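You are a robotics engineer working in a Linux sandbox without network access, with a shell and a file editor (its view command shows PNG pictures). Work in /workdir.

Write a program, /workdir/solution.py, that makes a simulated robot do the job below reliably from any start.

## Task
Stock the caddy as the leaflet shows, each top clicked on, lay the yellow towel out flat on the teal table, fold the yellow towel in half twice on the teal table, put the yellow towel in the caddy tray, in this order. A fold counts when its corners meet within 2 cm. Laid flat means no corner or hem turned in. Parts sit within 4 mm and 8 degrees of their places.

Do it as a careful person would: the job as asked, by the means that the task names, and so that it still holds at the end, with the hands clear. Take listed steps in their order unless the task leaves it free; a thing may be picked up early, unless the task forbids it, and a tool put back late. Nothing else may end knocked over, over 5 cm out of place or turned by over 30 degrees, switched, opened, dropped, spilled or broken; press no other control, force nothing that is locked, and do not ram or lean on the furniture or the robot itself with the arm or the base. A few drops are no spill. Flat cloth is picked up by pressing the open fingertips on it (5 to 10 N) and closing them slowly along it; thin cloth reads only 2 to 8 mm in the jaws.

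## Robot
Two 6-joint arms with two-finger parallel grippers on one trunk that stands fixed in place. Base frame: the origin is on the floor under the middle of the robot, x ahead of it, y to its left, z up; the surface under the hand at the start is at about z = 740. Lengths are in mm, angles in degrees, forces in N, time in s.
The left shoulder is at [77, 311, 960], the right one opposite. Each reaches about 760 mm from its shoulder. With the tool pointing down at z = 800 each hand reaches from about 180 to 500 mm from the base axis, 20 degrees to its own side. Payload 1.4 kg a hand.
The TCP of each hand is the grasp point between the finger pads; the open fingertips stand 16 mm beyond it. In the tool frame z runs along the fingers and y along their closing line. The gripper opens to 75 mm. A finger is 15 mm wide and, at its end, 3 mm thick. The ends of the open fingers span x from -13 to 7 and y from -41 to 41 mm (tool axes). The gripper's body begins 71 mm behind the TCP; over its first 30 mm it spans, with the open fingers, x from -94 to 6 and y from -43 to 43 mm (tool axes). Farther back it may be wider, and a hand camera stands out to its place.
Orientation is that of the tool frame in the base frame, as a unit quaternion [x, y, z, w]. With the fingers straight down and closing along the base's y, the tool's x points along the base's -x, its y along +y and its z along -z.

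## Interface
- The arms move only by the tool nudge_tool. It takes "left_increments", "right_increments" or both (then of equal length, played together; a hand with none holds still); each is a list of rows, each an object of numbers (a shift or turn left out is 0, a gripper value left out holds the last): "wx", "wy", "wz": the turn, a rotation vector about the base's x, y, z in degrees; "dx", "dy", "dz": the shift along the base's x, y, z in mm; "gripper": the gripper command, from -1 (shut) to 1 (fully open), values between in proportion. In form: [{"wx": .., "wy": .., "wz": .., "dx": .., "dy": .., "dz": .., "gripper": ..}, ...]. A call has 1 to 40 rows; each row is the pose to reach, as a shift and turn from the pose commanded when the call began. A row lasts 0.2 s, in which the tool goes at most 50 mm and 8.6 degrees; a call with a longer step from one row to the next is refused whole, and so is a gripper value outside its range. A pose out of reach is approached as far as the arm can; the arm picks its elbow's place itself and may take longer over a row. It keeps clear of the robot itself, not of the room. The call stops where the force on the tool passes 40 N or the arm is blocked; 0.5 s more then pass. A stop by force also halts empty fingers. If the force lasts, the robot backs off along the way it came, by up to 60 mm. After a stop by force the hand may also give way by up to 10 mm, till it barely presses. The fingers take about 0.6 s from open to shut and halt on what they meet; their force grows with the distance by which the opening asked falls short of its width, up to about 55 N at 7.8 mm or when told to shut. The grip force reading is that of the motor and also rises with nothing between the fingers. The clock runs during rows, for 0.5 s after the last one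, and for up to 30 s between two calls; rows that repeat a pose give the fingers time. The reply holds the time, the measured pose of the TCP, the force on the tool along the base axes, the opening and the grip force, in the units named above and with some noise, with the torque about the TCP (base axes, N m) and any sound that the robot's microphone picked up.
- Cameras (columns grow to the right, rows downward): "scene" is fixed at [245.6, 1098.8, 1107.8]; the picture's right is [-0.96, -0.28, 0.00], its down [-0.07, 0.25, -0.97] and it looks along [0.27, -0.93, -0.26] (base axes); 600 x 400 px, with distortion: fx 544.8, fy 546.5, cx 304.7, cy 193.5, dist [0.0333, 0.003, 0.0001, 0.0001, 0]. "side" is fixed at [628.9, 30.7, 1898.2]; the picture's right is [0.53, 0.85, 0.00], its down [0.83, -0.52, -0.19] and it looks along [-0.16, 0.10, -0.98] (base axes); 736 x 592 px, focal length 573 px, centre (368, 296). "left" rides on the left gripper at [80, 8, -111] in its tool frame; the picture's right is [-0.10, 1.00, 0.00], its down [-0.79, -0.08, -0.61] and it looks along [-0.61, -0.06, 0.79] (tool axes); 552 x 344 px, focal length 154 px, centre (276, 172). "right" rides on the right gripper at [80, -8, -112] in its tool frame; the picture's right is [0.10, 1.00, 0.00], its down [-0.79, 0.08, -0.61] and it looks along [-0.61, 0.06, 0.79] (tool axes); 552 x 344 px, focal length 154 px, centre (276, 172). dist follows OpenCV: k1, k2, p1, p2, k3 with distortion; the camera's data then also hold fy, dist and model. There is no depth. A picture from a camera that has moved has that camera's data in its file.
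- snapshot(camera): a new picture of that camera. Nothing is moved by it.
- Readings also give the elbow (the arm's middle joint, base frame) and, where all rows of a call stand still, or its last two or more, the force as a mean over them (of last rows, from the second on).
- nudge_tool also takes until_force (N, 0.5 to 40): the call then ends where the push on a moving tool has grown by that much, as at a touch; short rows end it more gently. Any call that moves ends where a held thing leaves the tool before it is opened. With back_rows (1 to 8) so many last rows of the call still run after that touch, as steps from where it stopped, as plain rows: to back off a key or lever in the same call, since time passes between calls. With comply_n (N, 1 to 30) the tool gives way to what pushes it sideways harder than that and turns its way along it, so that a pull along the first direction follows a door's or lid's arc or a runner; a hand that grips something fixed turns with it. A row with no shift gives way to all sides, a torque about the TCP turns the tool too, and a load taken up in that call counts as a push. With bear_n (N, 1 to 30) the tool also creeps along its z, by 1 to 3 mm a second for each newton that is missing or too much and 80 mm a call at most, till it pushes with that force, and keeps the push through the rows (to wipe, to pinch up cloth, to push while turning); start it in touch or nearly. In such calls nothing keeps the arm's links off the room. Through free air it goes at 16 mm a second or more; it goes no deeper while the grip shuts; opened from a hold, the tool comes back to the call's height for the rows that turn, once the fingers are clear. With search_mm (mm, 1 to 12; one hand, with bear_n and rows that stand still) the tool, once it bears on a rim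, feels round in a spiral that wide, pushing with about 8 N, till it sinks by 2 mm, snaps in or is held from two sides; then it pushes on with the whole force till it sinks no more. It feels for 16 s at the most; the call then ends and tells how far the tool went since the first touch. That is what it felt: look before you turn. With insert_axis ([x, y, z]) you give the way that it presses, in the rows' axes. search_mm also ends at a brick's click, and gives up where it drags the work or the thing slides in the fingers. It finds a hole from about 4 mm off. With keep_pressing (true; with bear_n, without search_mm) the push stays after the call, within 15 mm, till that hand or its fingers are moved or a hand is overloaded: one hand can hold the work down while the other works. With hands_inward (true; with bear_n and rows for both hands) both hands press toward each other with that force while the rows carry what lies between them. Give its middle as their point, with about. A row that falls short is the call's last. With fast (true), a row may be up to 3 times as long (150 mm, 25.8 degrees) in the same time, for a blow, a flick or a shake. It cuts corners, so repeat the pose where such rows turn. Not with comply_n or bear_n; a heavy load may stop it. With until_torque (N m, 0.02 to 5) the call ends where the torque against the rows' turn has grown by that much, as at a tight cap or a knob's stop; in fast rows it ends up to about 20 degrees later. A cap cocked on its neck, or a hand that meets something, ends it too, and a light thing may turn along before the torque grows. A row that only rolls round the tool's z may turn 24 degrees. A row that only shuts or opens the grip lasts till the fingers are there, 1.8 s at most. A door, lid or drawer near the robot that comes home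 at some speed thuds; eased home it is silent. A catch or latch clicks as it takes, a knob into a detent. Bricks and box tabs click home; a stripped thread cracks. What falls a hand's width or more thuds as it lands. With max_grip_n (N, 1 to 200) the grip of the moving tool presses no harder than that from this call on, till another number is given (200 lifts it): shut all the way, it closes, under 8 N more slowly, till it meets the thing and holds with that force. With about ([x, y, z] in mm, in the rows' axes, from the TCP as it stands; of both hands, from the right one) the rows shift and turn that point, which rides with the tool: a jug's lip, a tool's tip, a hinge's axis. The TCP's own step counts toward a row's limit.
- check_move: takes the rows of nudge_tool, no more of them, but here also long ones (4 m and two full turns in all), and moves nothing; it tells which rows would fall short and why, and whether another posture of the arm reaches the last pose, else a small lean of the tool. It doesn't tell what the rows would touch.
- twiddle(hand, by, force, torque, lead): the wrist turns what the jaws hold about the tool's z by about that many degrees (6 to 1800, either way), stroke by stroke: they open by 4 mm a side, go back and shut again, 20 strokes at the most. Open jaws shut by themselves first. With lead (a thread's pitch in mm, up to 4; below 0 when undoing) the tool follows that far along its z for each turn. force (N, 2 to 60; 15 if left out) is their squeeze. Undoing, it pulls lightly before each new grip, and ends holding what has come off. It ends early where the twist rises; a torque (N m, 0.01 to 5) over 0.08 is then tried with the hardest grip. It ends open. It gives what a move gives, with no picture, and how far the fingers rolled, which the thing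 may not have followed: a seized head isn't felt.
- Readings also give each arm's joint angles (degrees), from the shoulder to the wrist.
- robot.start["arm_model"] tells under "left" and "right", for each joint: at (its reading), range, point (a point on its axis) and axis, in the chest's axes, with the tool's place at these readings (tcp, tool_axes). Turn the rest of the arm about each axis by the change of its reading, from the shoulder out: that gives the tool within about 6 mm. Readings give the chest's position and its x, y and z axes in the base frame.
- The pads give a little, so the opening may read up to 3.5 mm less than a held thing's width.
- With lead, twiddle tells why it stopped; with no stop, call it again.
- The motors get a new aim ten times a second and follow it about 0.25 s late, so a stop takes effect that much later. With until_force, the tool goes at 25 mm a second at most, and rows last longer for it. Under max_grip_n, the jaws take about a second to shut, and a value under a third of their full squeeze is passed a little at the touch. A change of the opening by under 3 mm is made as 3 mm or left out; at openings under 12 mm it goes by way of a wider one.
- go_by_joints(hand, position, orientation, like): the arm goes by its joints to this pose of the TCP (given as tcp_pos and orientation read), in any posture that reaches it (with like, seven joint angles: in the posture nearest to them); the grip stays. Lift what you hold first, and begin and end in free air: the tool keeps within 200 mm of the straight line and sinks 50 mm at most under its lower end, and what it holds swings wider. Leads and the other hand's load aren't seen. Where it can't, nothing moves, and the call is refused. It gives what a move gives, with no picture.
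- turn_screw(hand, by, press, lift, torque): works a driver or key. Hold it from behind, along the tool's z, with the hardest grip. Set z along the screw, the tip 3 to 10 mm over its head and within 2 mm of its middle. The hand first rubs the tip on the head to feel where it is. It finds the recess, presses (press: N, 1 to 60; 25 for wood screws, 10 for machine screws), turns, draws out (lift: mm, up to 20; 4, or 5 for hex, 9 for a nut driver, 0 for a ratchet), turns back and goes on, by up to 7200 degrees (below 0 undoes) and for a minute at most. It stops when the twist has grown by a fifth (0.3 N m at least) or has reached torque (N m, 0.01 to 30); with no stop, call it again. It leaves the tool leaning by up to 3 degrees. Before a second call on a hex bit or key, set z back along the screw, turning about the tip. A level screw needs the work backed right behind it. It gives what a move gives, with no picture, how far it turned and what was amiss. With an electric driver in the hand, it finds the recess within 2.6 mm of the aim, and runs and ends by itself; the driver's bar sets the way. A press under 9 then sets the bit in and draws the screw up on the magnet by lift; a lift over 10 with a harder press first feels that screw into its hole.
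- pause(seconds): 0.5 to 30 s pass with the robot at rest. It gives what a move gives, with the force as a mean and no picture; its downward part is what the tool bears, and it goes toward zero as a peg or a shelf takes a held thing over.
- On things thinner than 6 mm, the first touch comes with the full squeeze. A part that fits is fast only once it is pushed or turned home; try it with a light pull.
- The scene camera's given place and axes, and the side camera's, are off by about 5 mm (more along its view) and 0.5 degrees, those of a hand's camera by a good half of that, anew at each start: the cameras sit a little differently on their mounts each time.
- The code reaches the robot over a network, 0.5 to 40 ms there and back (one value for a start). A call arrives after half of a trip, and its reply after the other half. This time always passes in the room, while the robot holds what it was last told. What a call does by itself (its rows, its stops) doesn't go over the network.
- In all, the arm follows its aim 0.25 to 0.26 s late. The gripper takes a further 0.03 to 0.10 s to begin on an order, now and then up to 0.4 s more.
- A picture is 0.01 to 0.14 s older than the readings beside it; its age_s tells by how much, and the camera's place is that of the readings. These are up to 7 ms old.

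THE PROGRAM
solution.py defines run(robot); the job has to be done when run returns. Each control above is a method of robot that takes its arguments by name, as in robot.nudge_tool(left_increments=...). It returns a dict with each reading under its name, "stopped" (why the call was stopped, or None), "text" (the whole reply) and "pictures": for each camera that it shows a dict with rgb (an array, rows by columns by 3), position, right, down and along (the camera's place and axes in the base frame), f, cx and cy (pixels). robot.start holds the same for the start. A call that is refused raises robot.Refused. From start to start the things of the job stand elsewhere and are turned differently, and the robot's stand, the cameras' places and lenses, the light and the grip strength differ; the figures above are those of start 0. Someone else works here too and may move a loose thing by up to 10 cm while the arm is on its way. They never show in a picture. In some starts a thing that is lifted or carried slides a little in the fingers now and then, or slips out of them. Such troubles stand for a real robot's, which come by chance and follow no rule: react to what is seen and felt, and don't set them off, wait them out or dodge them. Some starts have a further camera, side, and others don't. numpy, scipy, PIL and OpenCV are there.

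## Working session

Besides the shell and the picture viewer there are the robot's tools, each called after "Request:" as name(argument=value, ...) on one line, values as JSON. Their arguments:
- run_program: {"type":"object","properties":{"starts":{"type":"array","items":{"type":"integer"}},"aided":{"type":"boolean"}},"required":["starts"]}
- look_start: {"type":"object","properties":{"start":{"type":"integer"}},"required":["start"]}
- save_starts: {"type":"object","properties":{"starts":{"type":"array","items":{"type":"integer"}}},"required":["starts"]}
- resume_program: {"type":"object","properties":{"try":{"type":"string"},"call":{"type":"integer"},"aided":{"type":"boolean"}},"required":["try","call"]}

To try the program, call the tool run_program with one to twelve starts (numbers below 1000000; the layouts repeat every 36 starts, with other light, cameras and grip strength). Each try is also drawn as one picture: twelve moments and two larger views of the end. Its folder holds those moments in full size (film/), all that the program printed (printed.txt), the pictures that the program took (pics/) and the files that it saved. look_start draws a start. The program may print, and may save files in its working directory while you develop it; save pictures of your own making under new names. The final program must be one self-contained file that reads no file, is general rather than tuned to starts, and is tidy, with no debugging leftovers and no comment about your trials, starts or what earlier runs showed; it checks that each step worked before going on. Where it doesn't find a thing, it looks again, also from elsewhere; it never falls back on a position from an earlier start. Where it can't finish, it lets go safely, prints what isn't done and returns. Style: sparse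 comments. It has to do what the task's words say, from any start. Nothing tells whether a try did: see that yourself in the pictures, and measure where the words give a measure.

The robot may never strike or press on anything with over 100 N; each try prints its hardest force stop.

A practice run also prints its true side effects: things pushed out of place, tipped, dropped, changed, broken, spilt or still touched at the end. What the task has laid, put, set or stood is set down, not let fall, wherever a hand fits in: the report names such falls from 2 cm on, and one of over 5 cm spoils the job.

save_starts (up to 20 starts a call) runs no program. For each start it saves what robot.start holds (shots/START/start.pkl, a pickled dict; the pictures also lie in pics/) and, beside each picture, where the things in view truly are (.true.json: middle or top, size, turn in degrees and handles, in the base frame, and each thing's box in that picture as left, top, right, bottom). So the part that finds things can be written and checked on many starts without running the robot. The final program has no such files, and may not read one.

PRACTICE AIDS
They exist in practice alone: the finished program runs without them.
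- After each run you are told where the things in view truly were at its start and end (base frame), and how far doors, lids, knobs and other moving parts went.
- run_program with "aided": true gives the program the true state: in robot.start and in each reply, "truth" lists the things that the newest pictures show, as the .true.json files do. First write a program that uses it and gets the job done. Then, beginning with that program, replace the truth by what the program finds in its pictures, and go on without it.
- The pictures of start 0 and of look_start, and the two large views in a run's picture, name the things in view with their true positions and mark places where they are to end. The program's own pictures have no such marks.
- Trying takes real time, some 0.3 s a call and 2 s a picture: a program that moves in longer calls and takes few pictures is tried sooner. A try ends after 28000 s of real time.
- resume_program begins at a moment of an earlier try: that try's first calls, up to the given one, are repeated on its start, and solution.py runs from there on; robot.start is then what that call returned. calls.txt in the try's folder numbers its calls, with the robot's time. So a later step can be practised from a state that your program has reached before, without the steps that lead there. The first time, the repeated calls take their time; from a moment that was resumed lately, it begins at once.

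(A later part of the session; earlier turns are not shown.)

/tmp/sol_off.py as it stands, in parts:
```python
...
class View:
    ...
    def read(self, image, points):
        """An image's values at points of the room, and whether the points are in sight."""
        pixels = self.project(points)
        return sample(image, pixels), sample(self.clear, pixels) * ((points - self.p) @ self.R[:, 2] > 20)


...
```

```bash
cd /workdir; python3 t77.py '03[2-7]*'; python3 fs.py '03[67]*'
```

```text
032_38   t10 b55 x324 y-hem -15 -13 -15  -3 z 6 11 14 18 w  8.6 [ 2.1 -2.2  5.6] F 4.4  8.6 z23 22 40 25  7.9  7.9 S 31
032_40   t10 b55 x325 y-hem -19 -18   0 -13 z 5  9 22 24 w 11.8 [ 2.5 -2.8  7.5] F 5.2 11.8 z 4 18 44 50 10.8 10.3 S 20
032_47   t10 b55 x328 y-hem  -3  -2 -14  -5 z10 12 12 24 w  9.3 [ 0.6 -0.4  6.3] F 5.2  9.0 z19 23 43 36  8.7  8.4 S 37
032_49   t10 b55 x341 y-hem  -4 -15 -20 -21 z 5  8  9 19 w  9.3 [ 4.2 -0.9  5.9] F 6.1  9.1 z26  7 23 41  8.6  8.6 S 22
032_51   t10 b55 x318 y-hem -10  -1  -8  -6 z 3  8 16 19 w  9.4 [ 0.4  0.8  2.2] F 4.1  9.4 z 8 14 43 35  9.2  8.7 S 32
032_53   t10 b55 x293 y-hem  -2  -3   0 -13 z 3  9 14 16 w 10.3 [ 3.1 -2.3  5.0] F 5.0 10.1 z 7 16 25 37  9.7  9.5 S 36
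032_56   t10 b55 x327 y-hem  -8  -4  -9  -3 z 3  9 10 16 w 10.7 [ 4.8 -0.3  5.2] F 4.2 10.5 z 7 15 39 22  9.8  9.8 S 30
032_63   t10 b55 x355 y-hem -17 -12  -5  -8 z 3 11 15 26 w  9.7 [ 2.0 -0.4  5.4] F 5.7  9.4 z16 18 26 58  9.0  8.6 S 20
032_69   t10 b55 x322 y-hem  -9  -4  -2 -12 z 3  8 14 21 w 11.0 [ 3.3 -2.1  5.1] F 5.2 11.0 z 7 19 26 44 10.8 10.3 S 23
033_73   t10 b55 x328 y-hem -23 -18  -4 -13 z 3 11 16 25 w  8.9 [ 2.6 -1.9  6.6] F 4.9  8.9 z 3 12 21 49  8.4  8.4 S 27
033_74   t10 b55 x318 y-hem -16 -14  -6 -15 z 3  9 13 25 w 10.8 [ 2.6 -0.9  6.2] F 4.7 10.8 z 5 15 24 53 10.4 10.0 S 15
033_76   t10 b55 x322 y-hem  -7  -8  -5 -13 z 3  4 10 21 w 10.8 [ 2.2 -2.3  7.2] F 5.0 10.7 z11 17 27 47 10.1  9.8 S 23
033_77   t10 b55 x324 y-hem -21 -13  -3  -6 z 7  9 11 22 w  8.2 [ 3.3 -1.5  6.3] F 6.2  8.2 z 7 24 23 49  7.9  7.7 S 21
033_79   t10 b55 x340 y-hem -11  -6  -3  -5 z 3 13 20 25 w 10.6 [ 4.9 -2.9  7.5] F 4.7 10.6 z 9 18 30 52  9.9  9.7 S 15
033_80   t10 b55 x342 y-hem  -5  -2  -2 -11 z 3  8 21 26 w 11.2 [ 5.0 -4.7  8.0] F 4.8 10.9 z 7 18 25 51 10.6 10.2 S 14
033_85   t10 b55 x339 y-hem -19  -6 -25 -18 z 3  6  9 27 w  8.7 [ 1.6 -1.1  5.5] F 5.3  8.7 z 3 17 19 48  8.1  8.1 S 25
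033_99   t16 b55 x360 y-hem  -7  -4 -10 -16 z 4 15 15 28 w 10.6 [ 2.2 -1.9  6.0] F 4.4 10.6 z 7 26 20 55  9.9  9.5 S 16
033_141  t16 b55 x353 y-hem  -3  -1 -10  -1 z 3  9 23 24 w 10.5 [ 4.8 -0.1  5.6] F 4.5 10.5 z 8 18 46 27 10.1 10.1 S 13
034_112  t16 b55 x371 y-hem -15 -15  -1 -10 z 4 14 23 28 w 10.1 [ 2.1 -4.1  8.3] F 6.1 10.1 z 7 19 26 51  9.4  9.4 S 17
034_130  t10 b55 x313 y-hem -10  -9  -2 -13 z 3 10 13 24 w 11.0 [ 3.6 -2.3  6.2] F 4.4 11.0 z 6 16 30 47 10.6 10.4 S 20
034_146  t10 b55 x345 y-hem  -5   0  -3  -8 z 3 10 20 27 w 11.6 [ 3.0 -0.6  4.9] F 6.0 11.2 z 8 16 41 52 10.6 10.6 S 22
035_220  t10 b55 x335 y-hem -10 -11   0 -14 z 4 12 14 23 w 11.2 [ 2.4 -3.1  6.6] F 4.3 10.9 z 4 17 26 46 10.2 10.2 S 22
035_223  t10 b55 x336 y-hem  -9  -8  -8  -9 z 3 18 24 29 w 11.1 [ 1.8 -0.8  4.5] F 5.0 10.8 z 6 14 29 47 10.3 10.3 S 13
035_228  t10 b55 x358 y-hem  -7 -12   0 -14 z 5 17 24 28 w 11.0 [ 5.6 -1.7  4.9] F 3.7 10.6 z 7 17 21 43 10.6 10.3 S 17
035_229  t10 b55 x326 y-hem  -9 -12  -1 -13 z 6 14 22 23 w 10.7 [ 2.6 -3.1  5.0] F 4.2 10.7 z 3 16 25 50 10.0 10.0 S 22
035_231  t10 b55 x342 y-hem -14  -3 -19 -15 z 3  8  9 22 w 11.2 [ 0.4 -2.4  6.1] F 4.2 10.9 z 4 20 17 49 10.2  9.9 S 21
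035_234  t10 b55 x362 y-hem  -5  -4  -3 -12 z 3  9 15 23 w 10.9 [ 4.2  1.1  5.5] F 3.9 10.9 z 8 14 26 50 10.4 10.0 S 12
035_236  t10 b55 x353 y-hem  -3  -9  -3 -16 z 3  8 11 23 w  9.4 [ 4.3 -1.3  6.1] F 6.3  9.4 z 5 28 34 44  9.1  9.1 S 17
035_238  t10 b55 x321 y-hem -17 -19  -1 -14 z 3  9 21 25 w 11.0 [ 1.4 -2.9  6.5] F 4.9 11.0 z 3 18 47 48 10.3  9.9 S 22
035_243  t10 b55 x360 y-hem  -9  -3  -4  -9 z 3 14 21 25 w 10.7 [ 6.0 -1.2  5.5] F 2.7 10.6 z 8 15 27 53 10.1 10.0 S 13
035_246  t10 b55 x355 y-hem  -6  -6  -4 -12 z 3 10 16 22 w 10.8 [ 3.0 -0.4  5.7] F 3.8 10.5 z 8 16 26 50 10.2  9.9 S 16
036_252  t10 b55 x337 y-hem -13  -8  -1  -5 z 3 11 17 23 w 10.4 [ 6.8 -3.4  7.5] F 7.5 10.4 z 7 16 26 49  9.6  9.6 S 26
036_253  t10 b55 x342 y-hem  -8  -7  -1 -13 z 3  9 11 24 w 10.4 [ 3.0  0.5  5.4] F 3.7 10.4 z 6 15 20 48  9.9  9.6 S 12
036_255  t10 b55 x325 y-hem -11  -5  -8  -9 z 3  8 13 31 w 10.9 [ 2.2 -0.1  4.8] F 4.0 10.9 z 6 19 28 55 10.1  9.8 S 11
036_257  t10 b55 x320 y-hem -11  -3  -6 -12 z 6 11 21 27 w 10.9 [ 2.6  0.2  3.9] F 4.8 10.7 z 7 19 28 50 10.0  9.7 S 12
036_258  t10 b55 x337 y-hem -12  -5  -4 -13 z 3 11 19 23 w 10.4 [ 3.2 -2.5  6.4] F 5.1 10.4 z10 16 25 51  9.8  9.5 S 14
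036_260  t10 b55 x316 y-hem -17 -14  -3 -17 z 5 11 20 24 w 10.8 [ 3.9 -2.0  6.5] F 4.4 10.8 z 8 12 22 49 10.3 10.1 S 21
036_261  t10 b55 x320 y-hem  -9  -6  -5  -9 z 3  8 16 27 w 10.8 [ 2.9 -0.6  5.8] F 5.7 10.8 z 5 20 27 52 10.2  9.9 S 13
036_262  t10 b55 x363 y-hem  -6  -2  -1  -3 z 3 15 21 29 w 10.5 [ 5.3  0.7  5.2] F 5.7 10.5 z10 19 28 54  9.7  9.4 S 10
036_263  t10 b55 x351 y-hem  -2  -5   1 -13 z 3  9 14 24 w 10.8 [ 3.0 -1.4  4.5] F 6.2 10.8 z 3 15 15 45 10.1 10.1 S 16
036_266  t10 b55 x327 y-hem -10  -4  -2  -4 z 4  7 13 27 w 11.0 [ 5.5 -2.6  7.7] F 5.1 11.0 z 9 20 26 50 10.3  9.9 S 12
036_269  t10 b55 x308 y-hem  -6  -5  -2  -9 z 3  8 14 26 w 11.0 [ 3.6 -0.0  5.0] F 4.8 11.0 z 8 21 27 52 10.3 10.1 S 11
037_256  t10 b55 x344 y-hem -13  -4  -8  -8 z 3 11 19 24 w  8.6 [ 1.5 -0.6  5.7] F 2.4  8.6 z 5 11 17 48  8.4  8.4 S115
037_271  t10 b55 x362 y-hem  -7  -7  -7  -4 z 3 15 22 26 w 10.9 [ 3.2  1.0  5.2] F 4.3 10.5 z 8 19 29 50 10.1 10.1 S 13
037_274  t10 b55 x326 y-hem  -7  -1  -1 -13 z 3  8 14 24 w 11.2 [ 1.0  0.5  4.3] F 3.8 10.5 z 7 14 20 46  9.3  9.0 S 44
037_275  t10 b55 x320 y-hem  -7  -5  -3 -12 z 3  8 16 26 w 10.8 [ 2.3 -2.0  5.7] F 4.6 10.8 z 8 16 21 55 10.0 10.0 S 12
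037_277  t16 b55 x356 y-hem -13 -14  -7 -15 z 3 12 20 24 w 10.9 [ 5.8 -2.9  6.8] F 4.7 10.9 z 7 17 22 51 10.3  9.9 S 16
037_279  t10 b55 x346 y-hem  -9  -4  -4  -4 z 3 13 19 25 w  9.1 [ 2.4  0.5  4.5] F 5.1  8.7 z11 17 23 42  8.4  8.4 S 34
037_283  t10 b55 x345 y-hem  -8  -2  -7  -4 z 3 14 16 25 w 10.5 [ 4.8 -2.6  5.4] F 4.5 10.4 z 8 14 44 53 10.0 10.0 S 16
037_284  t10 b55 x353 y-hem  -6   0  -3  -1 z 3  8 14 23 w  9.2 [ 2.1  0.1  5.8] F 5.2  8.9 z 8  9 18 49  8.9  8.9 S 17
037_285  t10 b55 x303 y-hem -11 -15  -6 -15 z 3  8  8 25 w 10.8 [ 0.9 -1.3  3.8] F 3.9 10.5 z 5 31 17 45 10.2  9.9 S 14
037_286  t10 b55 x341 y-hem  -6 -10  -3 -15 z 3 12 21 22 w 10.8 [ 3.4 -0.9  7.4] F 5.2 10.8 z 5 17 31 49 10.2 10.0 S 20
037_287  t10 b55 x356 y-hem  -2  -4  -2  -8 z 3 15 20 25 w 10.9 [ 5.0  0.5  5.1] F 4.8 10.9 z 7 17 29 52 10.1 10.1 S 13
036_252       half L   9   0 R -15  13 | aside L  10   1 R -19  13 | qu    6   5,   6  12,  18   8 z23 S 19 | end   11  12,  12  15,  24  11 z32 S 26 |
036_253       half L  -2   2 R   1  15 | aside L  -2   2 R  -1  14 | qu   -2   1,   3   7,   4  -5 z24 S 12 | end   -3   8,  -1  12,  -1   0 z29 S 12 |
036_255       half L   6   6 R  -1  18 | aside L   6   5 R  -4  13 | qu    5   6,   8   3,   9   2 z31 S  9 | end    6  10,   3  11,   4   9 z32 S 11 |
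036_257       half L   1   8 R  -4  15 | aside L   2   7 R  -4  10 | qu    4   8,   1   5,   1  -1 z27 S  9 | end    3   9,  -1  12,  -8   4 z29 S 12 |
036_258       half L  -3   9 R  -3  18 | aside L  -2   7 R  -6  16 | aside L  -2   6 R  -2  12 | qu   -3   7,   6   8,   6  -1 z23 S 12 | end   -1  12,   6  13,   3   6 z31 S 14 |
036_260       half L   0   8 R   0  13 | aside L   2   5 R   1   9 | qu    1   3,  10  14,   7   0 z24 S 17 | end   -2   6,  11  11,  -3  -5 z31 S 21 |
036_261       half L   2   3 R -10  10 | aside L   3   3 R -12   7 | qu    3   3,   1   4,  11   0 z27 S 11 | end    4  10,   2  13,   4   7 z32 S 13 |
036_262       half L  10  -3 R  -6  12 | aside L  10  -4 R -11   9 | qu    3   4,   0   5,   6   3 z29 S  6 | end    1  10,  -2   9,   1   5 z33 S 10 |
036_263       half L   1   2 R  -8   2 | aside L   2   1 R  -9   3 | qu    1  -3,   3   4,   9 -11 z24 S 16 | end   -5   5,  -3  13,  -1  -3 z33 S 16 |
036_266       half L   9   9 R  -6  15 | aside L   8   8 R  -9  16 | qu    6   6,   6   8,  14   6 z27 S 15 | end    7   9,   1  12,   8   8 z30 S 12 |
036_269       half L   6  -1 R  -1  15 | aside L   7   0 R   3  13 | qu    6   1,   9   4,   4  -3 z26 S  9 | end    6   7,   7   9,   1   4 z31 S 11 |
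036_280       half L  24   9 R  -2  14 | aside L  27   4 R   9   6 | qu   31  -3,  -1 191, -52 254 z3 S270 | aside L 287-135 R  -1-124 | aside L 326   9 R 324  15 | aside L 327   1 R 327  -1 |
   
037_256       half L  -1  10 R  -3  14 | aside L   0   9 R  -5  11 | qu    1   9,   0   5,   3   5 z24 S  9 | end  -72  90, -75  86, -75  87 z27 S115 |
037_268      
037_271       half L   3  -3 R  -7  17 | aside L   4  -3 R  -8  13 | qu    2   0,  -2   0,   3   3 z26 S  5 | end    6  12,  -1  10,   3  10 z29 S 13 |
037_274       half L -15   9 R -22  17 | aside L  -3   4 R -17   7 | aside L -52-282 R-107  81 | aside L-323  -1 R-321  -2 |
    half L  -8   7 R  -5  12 | aside L  -7   6 R  -6  11 | qu   -6   6,  -4   6,   0  -6 z24 S 13 | end  -19  38, -16  41, -20  26 z29 S 44 |
037_275       half L  -1   3 R  -8  15 | aside L  -1   2 R  -9  10 | qu    0   2,  -1   4,   5  -5 z26 S 10 | end    0  10,  -3  12,  -3   2 z32 S 12 |
037_277       half L  -5  -1 R  -7   5 | aside L  -4  -1 R  -9   6 | aside L  -3  -2 R  -7   6 | qu   -4  -1,  -9   6,  -6  -2 z24 S 10 | end   -3   9,  -9  14, -10   2 z29 S 16 |
037_279       half L   3   3 R   0  13 | aside L   3   2 R  -6  11 | qu    2   5,   3   5,   7   5 z25 S  8 | end  -30  16, -27  19, -25  20 z27 S 34 |
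037_283       half L  16   3 R  -3  16 | aside L  16   2 R  -5  13 | qu   11   6,   2   1,   5   4 z25 S 12 | end   12  11,   2   5,   3   5 z31 S 16 |
037_284       half L  -1   3 R  -7  17 | aside L   0   4 R -11  15 | qu    0   6,  -1   3,   6   5 z23 S  7 | end   -4  15,  -5  16,   5  17 z31 S 17 |
037_285       half L   8   1 R  -5  14 | aside L  11   2 R  -4  12 | qu   10   5,   5  -4,   6  -4 z25 S 11 | end   11   8,   0   6,  -3   7 z28 S 14 |
037_286       half L  10  -2 R   9   6 | aside L   9  -3 R   9   4 | qu    9  -4,  13   3,   2  -9 z22 S 16 | end    6   0,  10   7,  -6  -6 z29 S 20 |
037_287       half L   4  -5 R   8  12 | aside L   5  -5 R   4   8 | qu    2  -2,   7   0,  -3  -6 z25 S 11 | end    5  11,   6   9,  -6   3 z29 S 13 |
half 24 median [ 2.  3. -4. 14.] std [8. 4. 6. 4.]
aside 31 median [ 3.  2. -6. 11.] std [112.  55. 103.  27.]
qu 22 median [ 2.  4.  3.  4.  6. -0.] std [4. 4. 5. 4. 5. 5.]
end 21 median [ 3. 10.  0. 12. -1.  5.] std [10.  7.  9.  7. 10.  8.]
```

```bash
cd /workdir; for r in runs/037_start*; do echo $r $(grep -m1 'checkpoint pass' $r/notes.txt | cut -c1-24) $(grep -m1 'checkpoint stow' $r/notes.txt | cut -c1-24) $(tail -1 $r/notes.txt | cut -c1-24); done; cat tail_fold.py; cat t71.py; grep -n "checkpoint stow" -A14 runs/037_start256/notes.txt
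```

```text
runs/037_start256 [194 264s 599r] checkpoi [305 465s 1473r] checkpo [-111.9 64.9]]
runs/037_start268 [170 225s 494r] checkpoi [327 510s 1675r] route r
runs/037_start271 [185 262s 605r] checkpoi [305 484s 1520r] checkpo [-79. 77.]]
runs/037_start274 [198 290s 667r] checkpoi [411 692s 2282r] checkpo [-82. 80.]]
runs/037_start275 [251 377s 911r] checkpoi [364 580s 1748r] checkpo [-79. 80. ]]
runs/037_start277 [161 206s 450r] checkpoi [297 460s 1426r] checkpo [ -79. 82.9]]
runs/037_start279 [179 238s 537r] checkpoi [371 613s 1938r] checkpo [-76. 77. ]]
runs/037_start283 [151 190s 457r] checkpoi [314 503s 1685r] checkpo [-88. 77.1]]
runs/037_start284 [179 251s 577r] checkpoi [312 505s 1566r] checkpo [-79. 74.]]
runs/037_start285 [190 271s 622r] checkpoi [312 499s 1575r] checkpo [-85.6 74. ]]
runs/037_start286 [168 215s 498r] checkpoi [288 429s 1407r] checkpo [-81.9 82.9]]
runs/037_start287 [152 190s 443r] checkpoi [273 402s 1344r] checkpo [-76. 80.]]


def revive(robot, table):
    start = int(os.getcwd().split('start')[1].split('_')[0])
    run, n = table[start]
    h = restore('/workdir/runs/%s_start%d/state_%04d.pkl' % (run, start, n), robot)
    for arm in h.cell.arms:
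        if arm.model.limits.shape == (6, 2): arm.model.limits = (arm.model.limits + np.radians([1, -1])).T
    if not hasattr(h, 'loose'): h.loose = heading(180)
    return h, start


def trial(robot):
    h, start = revive(robot, {1: ('013', 231), 18: ('013', 224), 15: ('013', 298), 2: ('013', 310)})
    h.look(160)
    h.fold_again()
    h.look(130)
    note('quarter', *h.shape.measure()[1:])
    checkpoint(h, 'quarter')
    h.stow()
from off import *
import glob
m=module()
for run in sys.argv[1:]:
  run,k=run.split(':')
  sts=sorted(glob.glob(f'runs/{run}/state_*.pkl'))
  for st in [sts[int(i)] for i in k.split(',')]:
    stop=int(st[-8:-4])
    r=Replay(run,m); r.i=stop; s=m.restore(st,r); r.see(r.c[stop][2])
    for a,v in (('folds',0),('tries',0),('slips',0)):
        if not hasattr(s,a): setattr(s,a,v)
    if os.environ.get('FOLDS'): s.folds=int(os.environ['FOLDS'])
    try: s.run()
    except End as e: print('END',e,r.i,len(r.c))
182:[305 465s 1473r] checkpoint stow
183-[309 476s 1489r] agrees [0. 0.]
184-[309 476s 1489r] take left yaw 5 tilt 10 al 1.00 bite 55 [ 343.9 -142. ] moved [ 0.4 -3.3] angle 177 true 2 at [-25.7  -8.4  24. ]
185-[311 483s 1521r] shut [(8.6, array([ 1.5, -0.6,  5.7]), np.float64(2.4))]
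186-[313 484s 1534r] taken [('left', 8.6, array([ 350., -199.,   12.]))] (336 -179 11) (325 -180 17) (325 -174 48) (328 -179 5)
187-[318 496s 1596r] carried [('left', 8.4, array([519., 281., 269.]))] (503 295 277) (492 291 278) (487 280 309) (499 302 263)
188-[318 496s 1596r] bends [80, 60, 54, 52, 48, 49, 55, 50, 49, 53, 53, 55, 56, 72, 89, 91, 81, 71, 64] 10.34 89.92
189-[320 504s 1630r] in tray [('left', 8.4, array([420., 387.,  23.]))] (401 408 29) (390 403 34) (403 413 66) (454 321 10)
190-[325 512s 1651r] end (383 411 11) (380 407 17) (380 408 27) (455 321 11) open 0.22 top 70.00 area 0.27 SPREAD 115.26
191-[325 512s 1651r] stowed? 150.87 [[ -91.1   80. ]
192- [-111.9   64.9]]
```

```bash
cd /workdir; cat src/a_base.py; cat src/g_stock.py
```

```text
"""Stock the caddy, lay the towel flat, fold it twice and put it in the tray.

The hand cameras first calibrate both arms against the caddy and the table. All places are
in that calibrated frame (mm), with the table's top at z = TABLE.
"""
import copy
import itertools
import re

import cv2
import numpy as np

TABLE = 740.0
TIP = 16.0
OPEN = 75.0
UP = np.array([0.0, 0.0, 1.0])
DOWN = np.diag([-1.0, 1.0, -1.0])
norm = np.linalg.norm


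class Failure(Exception):
    pass


def turn(vector):
    return cv2.Rodrigues(np.asarray(vector, float))[0]


def turn_of(rotation):
    return cv2.Rodrigues(np.ascontiguousarray(rotation))[0].ravel()


def unit(vector):
    return vector / (norm(vector, axis=-1, keepdims=True) + 1e-12)


def cross(a, b):
    return a[..., 0] * b[..., 1] - a[..., 1] * b[..., 0]


def heading(degrees):
    return np.array([np.cos(np.radians(degrees)), np.sin(np.radians(degrees))])


def bearing(vector):
    return float(np.degrees(np.arctan2(vector[1], vector[0])))


def wrap(degrees, period=360.0):
    return (degrees + period / 2) % period - period / 2


def at_height(xy, height):
    return np.array([xy[0], xy[1], TABLE + height])


def attitude(yaw, tilt=0.0, lean=0.0):
    """The tool with its back toward yaw, its fingers swung that way by tilt and leftward by lean."""
    yaw, tilt, lean = np.radians([yaw, tilt, lean])
    return turn([0, 0, yaw]) @ turn([0, -tilt, 0]) @ turn([lean, 0, 0]) @ DOWN


def swung(R, way, degrees):
    """The attitude with its fingers swung that way."""
    return turn(np.radians(degrees) * np.array([way[1], -way[0], 0])) @ R


def rings(profile, count=40):
    angles = np.linspace(0, 2 * np.pi, count, endpoint=False)
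    return np.vstack([np.c_[r * np.cos(angles), r * np.sin(angles), np.full(count, z)] for r, z in profile])


def line(a, b, count, margin=0.0):
    return np.asarray(a, float) + np.linspace(margin, 1 - margin, count)[:, None] * np.subtract(b, a)


def hand_points(opening):
    """Points on the fingers, the gripper's body, the wrist and the camera, in the tool frame."""
    points = []
    for z, front, thick in ((16, -8, 3), (7, -15, 5), (-4, -22, 7), (-14, -31, 10), (-24, -40, 14), (-39, -62, 20),
                            (-50, -92, 25), (-66, -92, 25)):
        points += [(x, side * (opening / 2 + y), z) for x in np.linspace(front, 5, 2 + (5 - front) // 14)
                   for y in (0, thick) for side in (-1, 1)]
    points += [(x, y, z) for x in np.linspace(-94, 6, 7) for y in np.linspace(-45, 45, 6) for z in (-66, -90)]
    points += [(x, y, z) for x in (40, 72, 88, 104) for y in (-20, 0, 20) for z in (-102, -118, -134)]
    return np.vstack([points, rings([(32, -115), (32, -140), (32, -165)], 10) - [44, 0, 0],
                      rings([(50, -180), (50, -220)], 12) - [65, 0, 0]])


class Model:
    """An arm's kinematics, with the errors of its joint readings, its camera mount and its base."""

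    JOINTS = [0, 1, 3, 4, 5, 6]
    # Joint offsets, mount shift, mount turn, base shift, base tilt, sag of four joints per N m.
    MEAN = np.r_[np.zeros(16), np.radians([-0.9, 0.04, 0.0, 0.35, 0.6])]
    SPREAD = np.r_[np.radians([0.5, 0.7, 0.7, 3, 3, 3]), 3.5, 3, 3.5, np.radians([0.35] * 3), 12, 4, 4,
                   np.radians([0.25, 0.4, 0.04, 0.04, 0.3, 0.4])]
    PLAY = np.radians([0.1, 0.05, 0.05, 0.07, 0.07, 0.07])
    MASSES = np.array([1.4, 1.0, 0.4, 0.4, 0.9])
    STIFFNESS = np.array([78.0, 78.0, 78.0, 11.0, 10.0, 10.0])

    def __init__(self, start, side):
        told, chest = start["arm_model"][side], np.array(start["chest position"]).round()
        self.zero = np.radians(told["at"])[self.JOINTS]
        self.limits = np.radians(np.add(told["range"], [3, -3]))[self.JOINTS].T
        self.points = np.array(told["point"])[self.JOINTS] + chest
        self.axes = unit(np.array(told["axis"])[self.JOINTS])
        self.tcp = np.array(told["tcp"]) + chest
        self.frame = turn(turn_of(np.array(told["tool_axes"]).T))
        self.base = self.points[0]
        picture = start["pictures"][side]
        p, R = self.chain(np.radians(start[side + "_joint angles"])[self.JOINTS])[:2]
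        self.mount = (picture["position"] - p) @ R
        self.mount_axes = R.T @ turn(turn_of(np.column_stack([picture[k] for k in ("right", "down", "along")])))
        self.errors = self.MEAN.copy()
        self.fingers = None

    def chain(self, q):
        R, t, points, axes = np.eye(3), np.zeros(3), [], []
        for point, axis, angle in zip(self.points, self.axes, q - self.zero):
            points.append(R @ point + t)
            axes.append(R @ axis)
            step = turn(axis * angle)
            t, R = t + R @ (point - step @ point), R @ step
        return R @ self.tcp + t, R @ self.frame, np.array(points), np.array(axes)

    def load(self, q):
        p, R, points, axes = self.chain(q)
        centres = np.vstack([(points[1:4] + points[2:5]) / 2, points[5], p + R @ [-35, 0, -100]])
        arms = [self.MASSES[j - 1:] @ (centres[j - 1:] - points[j]) for j in range(1, 5)]
        return 9.81e-3 * (np.cross(arms, -UP) * axes[1:5]).sum(1)

    def offsets(self, q):
        return self.errors[:6] + np.r_[0, self.errors[17:] * self.load(q), 0]

    def tool(self, q):
        p, R = self.chain(q + self.offsets(q))[:2]
        tilt = turn([*self.errors[15:17], 0])
        return self.base + self.errors[12:15] + tilt @ (p - self.base), tilt @ R

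    def eye(self):
        """The camera's place and axes in the tool frame."""
        return self.mount + self.errors[6:9], turn(self.errors[9:12]) @ self.mount_axes

    def camera(self, q):
        """The camera's pose, and how its shift and turn follow from the errors."""
        (p, R), (shift, axes) = self.tool(q), self.eye()
        place = p + R @ shift
        read, frame, points, spins = self.chain(q + self.errors[:6])
        joints = np.r_[np.cross(spins, read + frame @ shift - points).T, spins.T]
        slope = np.zeros((6, len(self.errors)))
        slope[:, :6], slope[:, 17:] = joints, joints[:, 1:5] * self.load(q)
        slope[:3, 6:9], slope[3:, 9:12], slope[:3, 12:15] = R, R, np.eye(3)
        slope[:, 15:17] = np.r_[np.cross(np.eye(3)[:2], place - self.base).T, np.eye(3)[:, :2]]
        return place, R @ axes, slope

    def solve(self, p, R, limits, q=None):
        """Joint angles for a pose, and by how much they miss it. At a joint's end the attitude gives way first."""
        if q is None:
            radial, way = bearing(p - self.base), self.axes[0, 2]
            swing = np.degrees(np.arctan2(R[:2, 2] @ heading(radial), -R[2, 2]))
            q = np.radians([way * radial, 50, 90, 50 - swing, 90, way * wrap(radial + 90 - bearing(R[:, 1]))])
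        for _ in range(40):
            q = np.clip(q, *limits)
            got, frame, points, axes = self.chain(q)
            miss = np.r_[p - got, 200 * turn_of(R @ frame.T)]
            J = np.r_[np.cross(axes, got - points).T, 200 * axes.T]
            step = np.linalg.solve(J.T @ J + 25 * np.eye(6), J.T @ miss)
            stuck = np.where(step < 0, q <= limits[0], q >= limits[1])
            if stuck.any():
                weights = np.repeat([1, 0.2], 3)
                J = J * weights[:, None] * ~stuck
                step = np.linalg.solve(J.T @ J + 25 * np.eye(6), J.T @ (weights * miss))
            if norm(step) < 1e-4:
                break
            q = q + step * min(1, 0.4 / np.abs(step).max())
        return np.clip(q, *limits), norm(miss)

    def joints(self, p, R):
        """The joint readings that bring the tool to this pose, and by how much they miss it."""
        tilt = turn([*self.errors[15:17], 0])
        q, miss = self.solve(self.base + tilt.T @ (p - self.base - self.errors[12:15]), tilt.T @ R,
                             self.limits + self.errors[:6])
        return q - self.offsets(q - self.errors[:6]), miss

    def attainable(self, track):
        """The commanded (place, attitude, opening) items, kept within the joints' ranges."""
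        q, items = None, []
        for p, R, opening in track:
            q, miss = self.solve(p, R, self.limits, q)
            items.append((p, R, opening) if miss < 0.5 else (*self.chain(q)[:2], opening))
        return items

    def bend(self, p, R):
        """The elbow's angle at this pose, or 0 where it is out of reach. A stretched arm shakes and reads badly."""
        q, miss = self.joints(p, R)
        return np.degrees(q[2]) * (miss < 0.5)

    def reaches(self, p, R, bend=25.0):
        return self.bend(p, R) > bend

    def body(self, p, R):
        """Points on the hand and on the forearm at this pose."""
        elbow, wrist = self.chain(self.joints(p, R)[0])[2][2:4]
        around = rings([(70, 0), (45, 55), (45, -55)], 8)
        return np.vstack([p + hand_points(50) @ R.T, (line(elbow, wrist, 6)[:, None] + around).reshape(-1, 3)])

    def command(self, p, R, force=None):
        """The pose to ask for, so that the soft joints rest at (p, R) and push with that force."""
        q = self.joints(p, R)[0]
        if force is not None:
            got, _, points, axes = self.chain(q)
            q = q + 1e-3 * np.cross(axes, got - points) @ force / self.STIFFNESS
        return self.chain(q)[:2]


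class Stocker:
    """Puts the bottle, the applicator and the tin into their wells, and clicks each one's top on."""

    PAIRS = (("bottle", "cap"), ("applicator", "grip"), ("tin", "lid"))
    OVERLAP = {"cap": 13.5, "grip": 10.0, "lid": 10.0}
    HOVER = 15.0
    TILTS = (0, 15, 25, 32, 38, 43, 48, 51, 56, 60, 64, -12, -20, -26, -33, -40, -47)
    SHIFTS = [(0, 0), (0, 0)] + [1.8 * heading(angle) for angle in (0, 180, 90, 270)]

    def __init__(self, cell):
        self.cell, self.scene, self.rig = cell, cell.scene, cell.rig

    def run(self):
        for base, top in self.PAIRS:
            self.install(base, None)
            self.install(top, base)

    def goal(self, name, base):
        """Where the part's foot ends, and the height at which it meets the rim."""
        if base is None:
            well = self.scene.caddy.well(name)
            return at_height(well, Caddy.FLOOR + 3), well[2] + 1
        under = self.scene.parts[base]
        rim = under.origin[2] + under.kind.height
        return np.r_[under.xy, rim - self.OVERLAP[name]], rim

    def install(self, name, base):
        for _ in range(12):
            checkpoint(self, name)  #dev
            part = self.scene.parts.get(name) or self.cell.seek(name)
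            plan = part.upright and self.plan_direct(part, base)
            if not plan:
                self.relay(part)
                continue
            arm, picking, placing = plan
            if self.pick(arm, part, picking) and self.seat(arm, name, base, placing):
                return
        raise Failure("the %s is not in its place" % name)

    def best_yaw(self, arm, part, tilt, opening, but, force=0.0, least=20.0):
        """The cheapest attitude with that tilt to the part's axis in which the arm can hold it, and its cost."""
        obstacles, radial, options = self.scene.obstacles(part, *but), arm.radial(part.xy), []
        for turned in range(-90, 91, 15) if part.upright else wrap(part.toward - radial + np.array([0, 180])):
            R = part.axes @ attitude(radial + turned, tilt)
            p = part.grasp(R)
            room, hidden = clearance([(p, R)], opening, obstacles), max(165 - (p + R @ arm.model.mount)[0], 0)
            if room > 2.5:
                options.append((abs(turned) / 9 + 3 * max(12 - room, 0) ** 1.3 + hidden, turned, p, R))
        best = (np.inf, None)
        for cost, _, p, R in sorted(options, key=lambda option: option[:2]):
            if cost >= best[0]:
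                break
            room = clearance([arm.model.command(p, R, -force * UP)], opening, [Trunk], table=False) if force else 99
            bend = min(arm.model.bend(p, R), arm.model.bend(p + 45 * UP, R) + 6)
            cost += 1.2 * max(52 - bend, 0) + 8 * max(14 - room, 0)
            if bend > least and room > 4 and cost < best[0]:
                best = (cost, R)
        return best

    @staticmethod
    def gape(part):
        return min(2 * part.kind.radius + (22 if part.upright else 15), OPEN)

    def plan_direct(self, part, base):
        arm, foot, plans = self.cell.left, self.goal(part.name, base)[0], []
        for tilt in (0, 10, 20, 28, -10):
            first, picking = self.best_yaw(arm, part, tilt, self.gape(part), [], least=42)
            if picking is not None:
                second, placing = self.best_yaw(arm, Part(part.name, foot, foot[2] - TABLE), tilt, 2 * part.kind.radius + 9,
                                                [part, self.scene.parts.get(base)], 26 if base else 5)
                plans.append((first + second + 0.25 * abs(tilt), picking, placing))
        cost, picking, placing = min(plans, key=lambda plan: plan[0], default=(np.inf, None, None))
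        note("direct", part.name, [round(plan[0], 1) for plan in plans])  #dev
        return (arm, picking, placing) if cost < np.inf else None

    def free_spots(self, part):
        """Places on the table with room round them that the left hand reaches nearly upright, the best first."""
        grid = Grid((self.cell.near_edge() + 55, -140), (560, 420), 15)
        room = np.min([thing.gap(grid.points(0)) for thing in self.scene.obstacles(part)], axis=0) - part.kind.radius
        reach = norm(grid.xy - self.cell.left.model.base[:2], axis=2)
        cost = 2 * np.maximum(60 - room, 0) + np.maximum(reach - 430, 0) + 0.15 * norm(grid.xy - part.xy, axis=2)
        cost[(room < 22) | (reach < 240) | (reach > 540) | (norm(grid.xy - part.xy, axis=2) < 40)] = np.inf
        spots = []
        while len(spots) < 8 and cost.min() < np.inf:
            spots.append(grid.best(-cost)[0])
            cost[norm(grid.xy - spots[-1], axis=2) < 45] = np.inf
        return spots

    def plan_relay(self, part, spots, tilts):
        plans = []
        for arm, tilt in itertools.product(self.cell.arms, tilts):
            first, picking = self.best_yaw(arm, part, tilt, self.gape(part), [])
            for rank, spot in enumerate(spots if picking is not None else ()):
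                second, placing = self.best_yaw(arm, spot, tilt, self.gape(spot), [part])
                if placing is not None:
                    plans.append((first + second + 0.4 * abs(tilt - tilts[0]) + 2 * rank, arm, picking, placing, spot))
                    break
        return min(plans, key=lambda plan: plan[0], default=None)

    def relay(self, part):
        """Stands a part that is awkward to reach, or has fallen over, on a better spot; or first turns it round."""
        places, kind = self.free_spots(part), part.kind
        plan = self.plan_relay(part, [Part(part.name, xy) for xy in places], self.TILTS)
        if not plan and not part.upright:
            spots = [Part(part.name, xy - kind.height / 2 * heading(toward), kind.radius, toward, 90)
                     for xy in places for toward in self.cell.left.radial(xy) + np.array([180, 108])
                     if abs(wrap(toward - part.toward)) > 30]
            plan = self.plan_relay(part, spots, (90, 75, 105, 120, 132, -90, -105, -75, -60))
        if not plan:
            raise Failure("the %s is out of reach" % part.name)
        _, arm, picking, placing, spot = plan
        note("relay", part.name, arm.side, part.xy, spot.xy, spot.toward, -picking[2, 2], -placing[2, 2])  #dev
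        if self.pick(arm, part, picking):
            self.set_down(arm, spot, placing)
        elif not self.scene.parts.get(part.name, part).upright:
            self.cell.seek(part.name)

    def still_there(self, arm, part):
        """Looks at the part; where it has been moved, finds it again."""
        view = arm.snap()
        self.scene.register(view)
        if not part.upright:
            return view, part
        fresh = Part(part.name, part.xy)
        matched = fresh.refine([view])
        note("look", part.name, matched, fresh.xy - part.xy, self.cell.truth(part.name, fresh.origin, view))  #dev
        if matched > 0.45 and norm(fresh.xy - part.xy) < 4:
            self.cell.take_in(arm, view)
            return view, fresh
        del self.scene.parts[part.name]
        self.cell.take_in(arm, view)
        self.scene.parts[part.name] = part
        if not self.cell.spot(part.name, [view], self.cell.table_grid(part.xy)):
            self.cell.seek(part.name)
        return None, None

    def pick(self, arm, part, R):
        kind, opening = part.kind, self.gape(part)
        above = max(45, kind.height - kind.tips + 12)
        p = part.grasp(R)
        hover = arm.within_reach(p + above * UP, R, bend=14)
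        if hover is None or self.cell.go(arm, hover, R, opening) or not self.still_there(arm, part)[0]:
            return False
        p = part.grasp(R)
        arm.trust_readings()
        stopped = arm.move(Step(p + 25 * UP, R, pace=25), Step(p + 5 * UP, R, pace=12))
        view, fresh = (None, None) if stopped else self.still_there(arm, part)
        if view is None:
            arm.move(Step(hover, R))
            return False
        p = arm.pose()[0] + fresh.grasp(R) - view.tool()[0]
        arm.trust_readings()
        arm.move(Step(p, R, 2 * kind.radius + 8, rows=2), rest=0)
        arm.settle(p, R, 1.5, 1)
        arm.move(Step(p, R, 2 * kind.radius - 4, rows=3), Step(p, R, 0.0), rest=2)
        note("shut", part.name, arm.width, arm.pose()[0] - p)  #dev
        if not -6 < arm.width - 2 * kind.radius < 3:
            arm.move(Step(p, R, OPEN, rows=3), Step(hover, R, pace=25))
            return False
        view = arm.snap()
        self.scene.register(view)
        if part.upright:
            fresh.refine([view])
        arm.held = Held(fresh, view)
        note("held", arm.held.origin, self.cell.truth(part.name, fresh.origin, view))  #dev
        del self.scene.parts[part.name]
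        arm.move(Step(p + 15 * UP, R, pace=10), rest=0)
        return self.keeps(arm)

    def keeps(self, arm):
        """Whether the part is still in the jaws; if not, finds it again."""
        held = arm.held
        if -6 < arm.width - 2 * held.kind.radius < 3:
            return True
        note("LOST", held.name, arm.width)  #dev
        p, R = arm.pose()
        arm.held, self.scene.parts[held.name] = None, Part(held.name, p)
        arm.move(Step(p + 30 * UP, R, OPEN, rows=3))
        self.cell.seek(held.name)
        return False

    def carry(self, arm, foot, R, but=()):
        for _ in range(3):
            stopped = self.cell.go(arm, foot - R @ arm.held.origin, R, but=but)
            if not self.keeps(arm):
                return False
            if not stopped:
                return True
        raise Failure("the %s hand is blocked" % arm.side)

    def release(self, arm, p, R):
        kind, arm.held = arm.held.kind, None
        arm.move(Step(p, R, rows=2), Step(p, R, 2 * kind.radius - 2, rows=1), Step(p, R, 2 * kind.radius + 9, rows=4),
                 Step(p, R), Step(p + (kind.height - kind.tips + 10) * UP, R, pace=12), rest=0)

    def set_down(self, arm, spot, R):
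        if not self.carry(arm, spot.origin + (self.HOVER + 5) * UP, R):
            return
        view = arm.snap()
        arm.held.follow(view)
        p, R = self.aim(arm, view, spot.origin, spot.axes[:, 2])[:2]
        arm.trust_readings()
        arm.move(Step(p + 6 * UP, R, pace=6), Step(p - 4 * UP, R, pace=3))
        note("set down", arm.pose()[0] - p)  #dev
        arm.trust_readings()
        self.release(arm, arm.pose()[0] + 2 * UP, R)
        self.scene.parts[spot.name] = spot

    def put_aside(self, arm):
        """Stands the held part on the table, to take a new hold of it."""
        held = arm.held
        tool = arm.pose()
        part, tilt = Part(held.name, held.pose(tool)[0]), np.degrees(np.arccos(-tool[1][2, 2]))
        for spot in (Part(held.name, xy) for xy in self.free_spots(part)):
            R = self.best_yaw(arm, spot, tilt, self.gape(spot), [])[1]
            if R is not None:
                return self.set_down(arm, spot, R)
        raise Failure("there is no room to put the %s down" % held.name)

    def aim(self, arm, view, foot, axis=UP):
        """The tool's pose that puts the held part on that spot with that axis, and how far it is off to the side."""
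        (p, R), seen = arm.pose(), view.tool()
        origin, axes = arm.held.pose(seen)
        note("aim", (foot - origin), self.cell.truth(arm.held.name, origin, view, True))  #dev
        swing = turn(np.cross(axes[:, 2], axis))
        return p + foot - seen[0] - swing @ (origin - seen[0]), swing @ R, norm((foot - origin)[:2])

    def line_up(self, arm, name, base, R, shift, arrived):
        """Lowers the held part by stages to just over its seat. Returns the tool's pose at the seat, and its depth."""
        gaps, checked = [10, 7, 5, 4], arrived
        while True:
            foot, rim = self.goal(name, base)
            if not arrived and not self.carry(arm, np.r_[foot[:2], rim + self.HOVER], R, [self.scene.parts.get(base)]):
                return None
            view = self.cell.look(arm)
            if not checked and not self.cell.check_caddy(arm, view):
                checked = True
                continue
            if not arm.held.follow(view):
                return self.put_aside(arm)
            foot, rim = self.goal(name, base)
            p, R, off = self.aim(arm, view, foot + np.r_[shift, 0])
            if not gaps or (len(gaps) < 3 and off < 1):
                return p, R, rim - foot[2]
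            arrived = checked = True
            arm.trust_readings()
            arm.move(Step(p + (rim - foot[2] + gaps.pop(0)) * UP, R, pace=5))
            if not self.keeps(arm):
                return None

    def press(self, arm, p, R):
        """Pushes harder and harder till the top snaps on."""
        for force in range(6, 31, 4):
            if "snap" in self.rig.heard or arm.move(Step(p, R, force=-force * UP, rows=3)):
                break
            note("push", force, arm.pose()[0] - p, arm.force, self.rig.heard)  #dev
        arm.move(Step(p, R, rows=3), rest=0)
        return "snap" in self.rig.heard

    def seat(self, arm, name, base, R):
        for attempt, shift in enumerate(self.SHIFTS):
            lined = self.line_up(arm, name, base, R, shift, attempt > 0)
            if lined is None:
                return False
            (p, R, depth), self.rig.heard = lined, ""
            arm.trust_readings()
            arm.move(Step(p - UP, R, pace=2.5))
            note("peck", shift, arm.pose()[0] - p, "depth", depth, arm.force)  #dev
            if not self.keeps(arm):
                return False
            if arm.pose()[0][2] > p[2] + depth - 4 and attempt >= (name != "grip"):
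                self.rig.call("nudge_tool", left_increments=[{}] * 3, bear_n=10, search_mm=3, insert_axis=[0, 0, -1])
                arm.trust_readings()
                note("search", arm.pose()[0] - p, arm.force, self.rig.heard, self.rig.readings["text"].splitlines()[-3:])  #dev
            at = arm.pose()[0]
            if at[2] < p[2] + depth - 4 and (base is None or self.press(arm, at, R)):
                self.release(arm, at, R)
                return self.confirm(arm, name, base)
            arm.move(Step(p + (depth + self.HOVER + 3) * UP, R, pace=6))
        self.put_aside(arm)
        return False

    def confirm(self, arm, name, base):
        """Looks whether the part sits in its place."""
        foot, (p, R) = self.goal(name, base)[0], arm.pose()
        height = foot[2] - TABLE if base else Caddy.FLOOR
        arm.move(Step(p + 15 * UP, R, 65))
        self.scene.caddy.filled.add(name)
        view, part = self.cell.look(arm), Part(name, foot, height)
        part.refine([view], (3, 2, 2))
        off = part.xy - foot[:2]
        note("placed", name, off, part.likeness(view, self.scene.caddy), self.cell.truth(name, part.origin, view))  #dev
        part = self.scene.parts[name] = Part(name, foot[:2] + off * min(0.6, 0.8 / (norm(off) + 1e-6)), height)
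        if part.likeness(view, self.scene.caddy) < 0.5 and norm(self.cell.seek(name).origin - part.origin) > 8:
            self.scene.caddy.filled.discard(name)
            return False
        self.scene.parts[name] = part
        return True
```

```bash
cd /workdir; cat > t78.py <<'E'
import re,glob,sys
for pat in sys.argv[1:]:
  for run in sorted(glob.glob('runs/'+pat),key=lambda s:(s.split('_')[0],int(s.split('start')[1]))):
    T=open(run+'/notes.txt').read()
    for m in re.finditer(r'\] end [^\n]*SPREAD ([\d.]+)\n[^\n]*stowed\? ([\d.]+) \[\[([^\]]*)\]\n \[([^\]]*)\]',T):
        x=list(map(float,m[3].split())); y=list(map(float,m[4].split()))
        print(run[5:],'S%4d'%float(m[1]),m[2],x,y,'size %d %d'%(x[1]-x[0],y[1]-y[0]))
E
python3 t78.py '03[3-7]*'; sed -n 1,80p src/c_scene.py | grep -n "TRAY\|HALF\|FLOOR"; cat off.py; cat build.py
```

```text
033_start73 S  27 156.00 [-91.0, 77.0] [-76.0, 83.0] size 168 159
033_start74 S  15 156.35 [-94.0, 64.9] [-88.0, 77.1] size 158 165
033_start76 S  23 157.92 [-91.0, 65.0] [-85.0, 77.0] size 156 162
033_start77 S  21 154.75 [-82.1, 86.1] [-76.0, 82.9] size 168 158
033_start79 S  15 152.23 [-88.0, 65.1] [-85.0, 77.0] size 153 162
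033_start80 S  14 156.00 [-88.0, 65.0] [-82.0, 77.0] size 153 159
033_start85 S  25 158.15 [-94.0, 74.0] [-76.0, 86.0] size 168 162
033_start99 S  16 153.67 [-88.0, 79.9] [-79.0, 77.0] size 167 156
033_start141 S  13 154.67 [-97.0, 56.0] [-85.0, 80.0] size 153 165
034_start112 S  17 150.18 [-88.0, 62.1] [-85.0, 79.9] size 150 164
034_start130 S  20 154.64 [-85.0, 71.0] [-76.0, 83.0] size 156 159
034_start146 S  22 151.70 [-91.0, 68.0] [-88.0, 74.0] size 159 162
035_start220 S  22 157.29 [-91.0, 65.0] [-82.0, 80.0] size 156 162
035_start223 S  13 154.14 [-88.0, 65.1] [-82.0, 74.0] size 153 156
035_start228 S  17 152.82 [-94.0, 65.0] [-76.0, 83.0] size 159 159
035_start229 S  22 146.45 [-94.0, 59.0] [-76.0, 83.0] size 153 159
035_start231 S  21 156.69 [-94.0, 68.1] [-82.0, 80.0] size 162 162
035_start234 S  12 153.62 [-91.0, 71.0] [-79.0, 74.0] size 162 153
035_start236 S  17 152.76 [-90.9, 62.0] [-82.0, 76.9] size 152 158
035_start238 S  22 153.03 [-88.0, 68.0] [-79.0, 80.0] size 156 159
035_start243 S  13 148.43 [-88.0, 77.0] [-79.0, 75.6] size 165 154
035_start246 S  16 153.41 [-94.0, 68.0] [-76.0, 77.0] size 162 153
036_start252 S  26 154.00 [-91.0, 62.0] [-85.0, 80.0] size 153 165
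036_start253 S  12 155.74 [-91.0, 59.0] [-79.0, 86.0] size 150 165
036_start255 S  11 155.57 [-90.9, 62.1] [-82.0, 79.9] size 153 161
036_start257 S  12 155.48 [-94.0, 59.0] [-82.0, 77.0] size 153 159
036_start258 S  14 155.51 [-100.0, 53.0] [-85.0, 80.0] size 153 165
036_start260 S  21 152.32 [-91.0, 65.0] [-79.0, 80.0] size 156 159
036_start261 S  13 154.00 [-91.0, 62.0] [-82.0, 77.0] size 153 159
036_start262 S  10 152.85 [-88.0, 68.0] [-82.0, 77.0] size 156 159
036_start263 S  16 155.48 [-94.0, 62.0] [-79.1, 79.9] size 156 159
036_start266 S  12 152.38 [-88.0, 59.0] [-79.0, 83.0] size 147 162
036_start269 S  11 155.07 [-88.0, 68.0] [-79.0, 77.0] size 156 156
037_start256 S 115 150.87 [-91.1, 80.0] [-111.9, 64.9] size 171 176
037_start271 S  13 153.65 [-91.0, 71.0] [-79.0, 77.0] size 162 156
037_start274 S  44 155.68 [-91.0, 62.0] [-82.0, 80.0] size 153 162
037_start275 S  12 152.68 [-94.0, 56.1] [-79.0, 80.0] size 150 159
037_start277 S  16 154.26 [-100.0, 56.0] [-79.0, 82.9] size 156 161
037_start279 S  34 151.11 [-83.9, 86.0] [-76.0, 77.0] size 169 153
037_start283 S  16 153.21 [-94.1, 61.9] [-88.0, 77.1] size 156 165
037_start284 S  17 150.27 [-94.0, 62.0] [-79.0, 74.0] size 156 153
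037_start285 S  14 155.36 [-94.0, 59.0] [-85.6, 74.0] size 153 159
037_start286 S  20 157.55 [-93.9, 65.0] [-81.9, 82.9] size 158 164
037_start287 S  13 155.13 [-88.0, 77.0] [-76.0, 80.0] size 165 156
61:    HALF = np.array([113.0, 148.0])
62:    WALL, BLOCK, FLOOR = 28.5, 23.7, 8.0
63:    TRAY = (0, 35, FLOOR)
74:        (x, y), eye, pieces = self.HALF, self.local(view.p)[:2], []
import os; os.environ['OMP_NUM_THREADS']='1'; os.environ['OPENBLAS_NUM_THREADS']='1'
import build,types,pickle,sys,numpy as np,cv2
def module(tail=None):
    m=types.ModuleType('sol'); t=build.text(tail=tail); open('/tmp/sol_off.py','w').write(t); exec(compile(t,'/tmp/sol_off.py','exec'),m.__dict__); return m
def calls(run):
    out=[]
    with open(f'/workdir/runs/{run}/calls.pkl','rb') as f:
        while True:
            try: out.append(pickle.load(f))
            except Exception: break
    return out
def decode(r):
    r=dict(r); r['pictures']={k:dict(p,rgb=cv2.imdecode(p['rgb'],1)) for k,p in r.get('pictures',{}).items()}; return r
class End(BaseException): pass
class Replay:
    class Refused(Exception): pass
    def __init__(s,run,m,stop=None):
        s.c=calls(run); s.m=m; s.start=decode(s.c[0][2]); s.i=0; s.stop=stop or len(s.c); m.DEV['n']=0; s.see(s.start)
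    def see(s,r):
        if 'truth' in r: s.m.DEV['truth']={t['name']:t for t in r['truth']}
        s.m.DEV['time']=r.get('time',s.m.DEV['time'])
    def __getattr__(s,name):
        def call(**a):
            s.i+=1; s.m.DEV['n']=s.i
            if s.i>=min(s.stop+1,len(s.c)): raise End('end')
            n,aa,r=s.c[s.i]
            if n!=name or aa.get('camera')!=a.get('camera'): raise End(f'diverged at {s.i}: {n} vs {name}')
            if 'refused' in r: raise s.Refused(r['refused'])
            s.see(r); return decode(r)
        return call
import sys,glob,re
def text(final=False,tail=None):
    s=''.join(open(f).read() for f in sorted(glob.glob('/workdir/src/[a-y]_*.py')))
    if final: return ''.join(l for l in s.splitlines(True) if '#dev' not in l)
    return s+open('/workdir/src/z_dev.py').read()+(open(tail).read() if tail else '')
if __name__=='__main__':
    a=sys.argv[1:]
    open('/workdir/solution.py','w').write(text('final' in a,a[0] if a and a[0]!='final' else None))
```

```bash
cd /workdir; python3 - <<'E'
import cv2,glob,numpy as np
ims=[]
for r in ['037_start256','037_start274','037_start279','037_start271','037_start283','036_start252']:
    f=sorted(glob.glob(f'runs/{r}/*_end.png'))[-1]; im=cv2.imread(f)[60:340,60:340]; im=cv2.resize(im,None,fx=1.5,fy=1.5); cv2.putText(im,r,(5,15),0,.5,(0,0,255)); ims.append(im)
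cv2.imwrite('v/a.png',np.vstack([np.hstack(ims[:3]),np.hstack(ims[3:])]))
E
```

```text
(no output)
```

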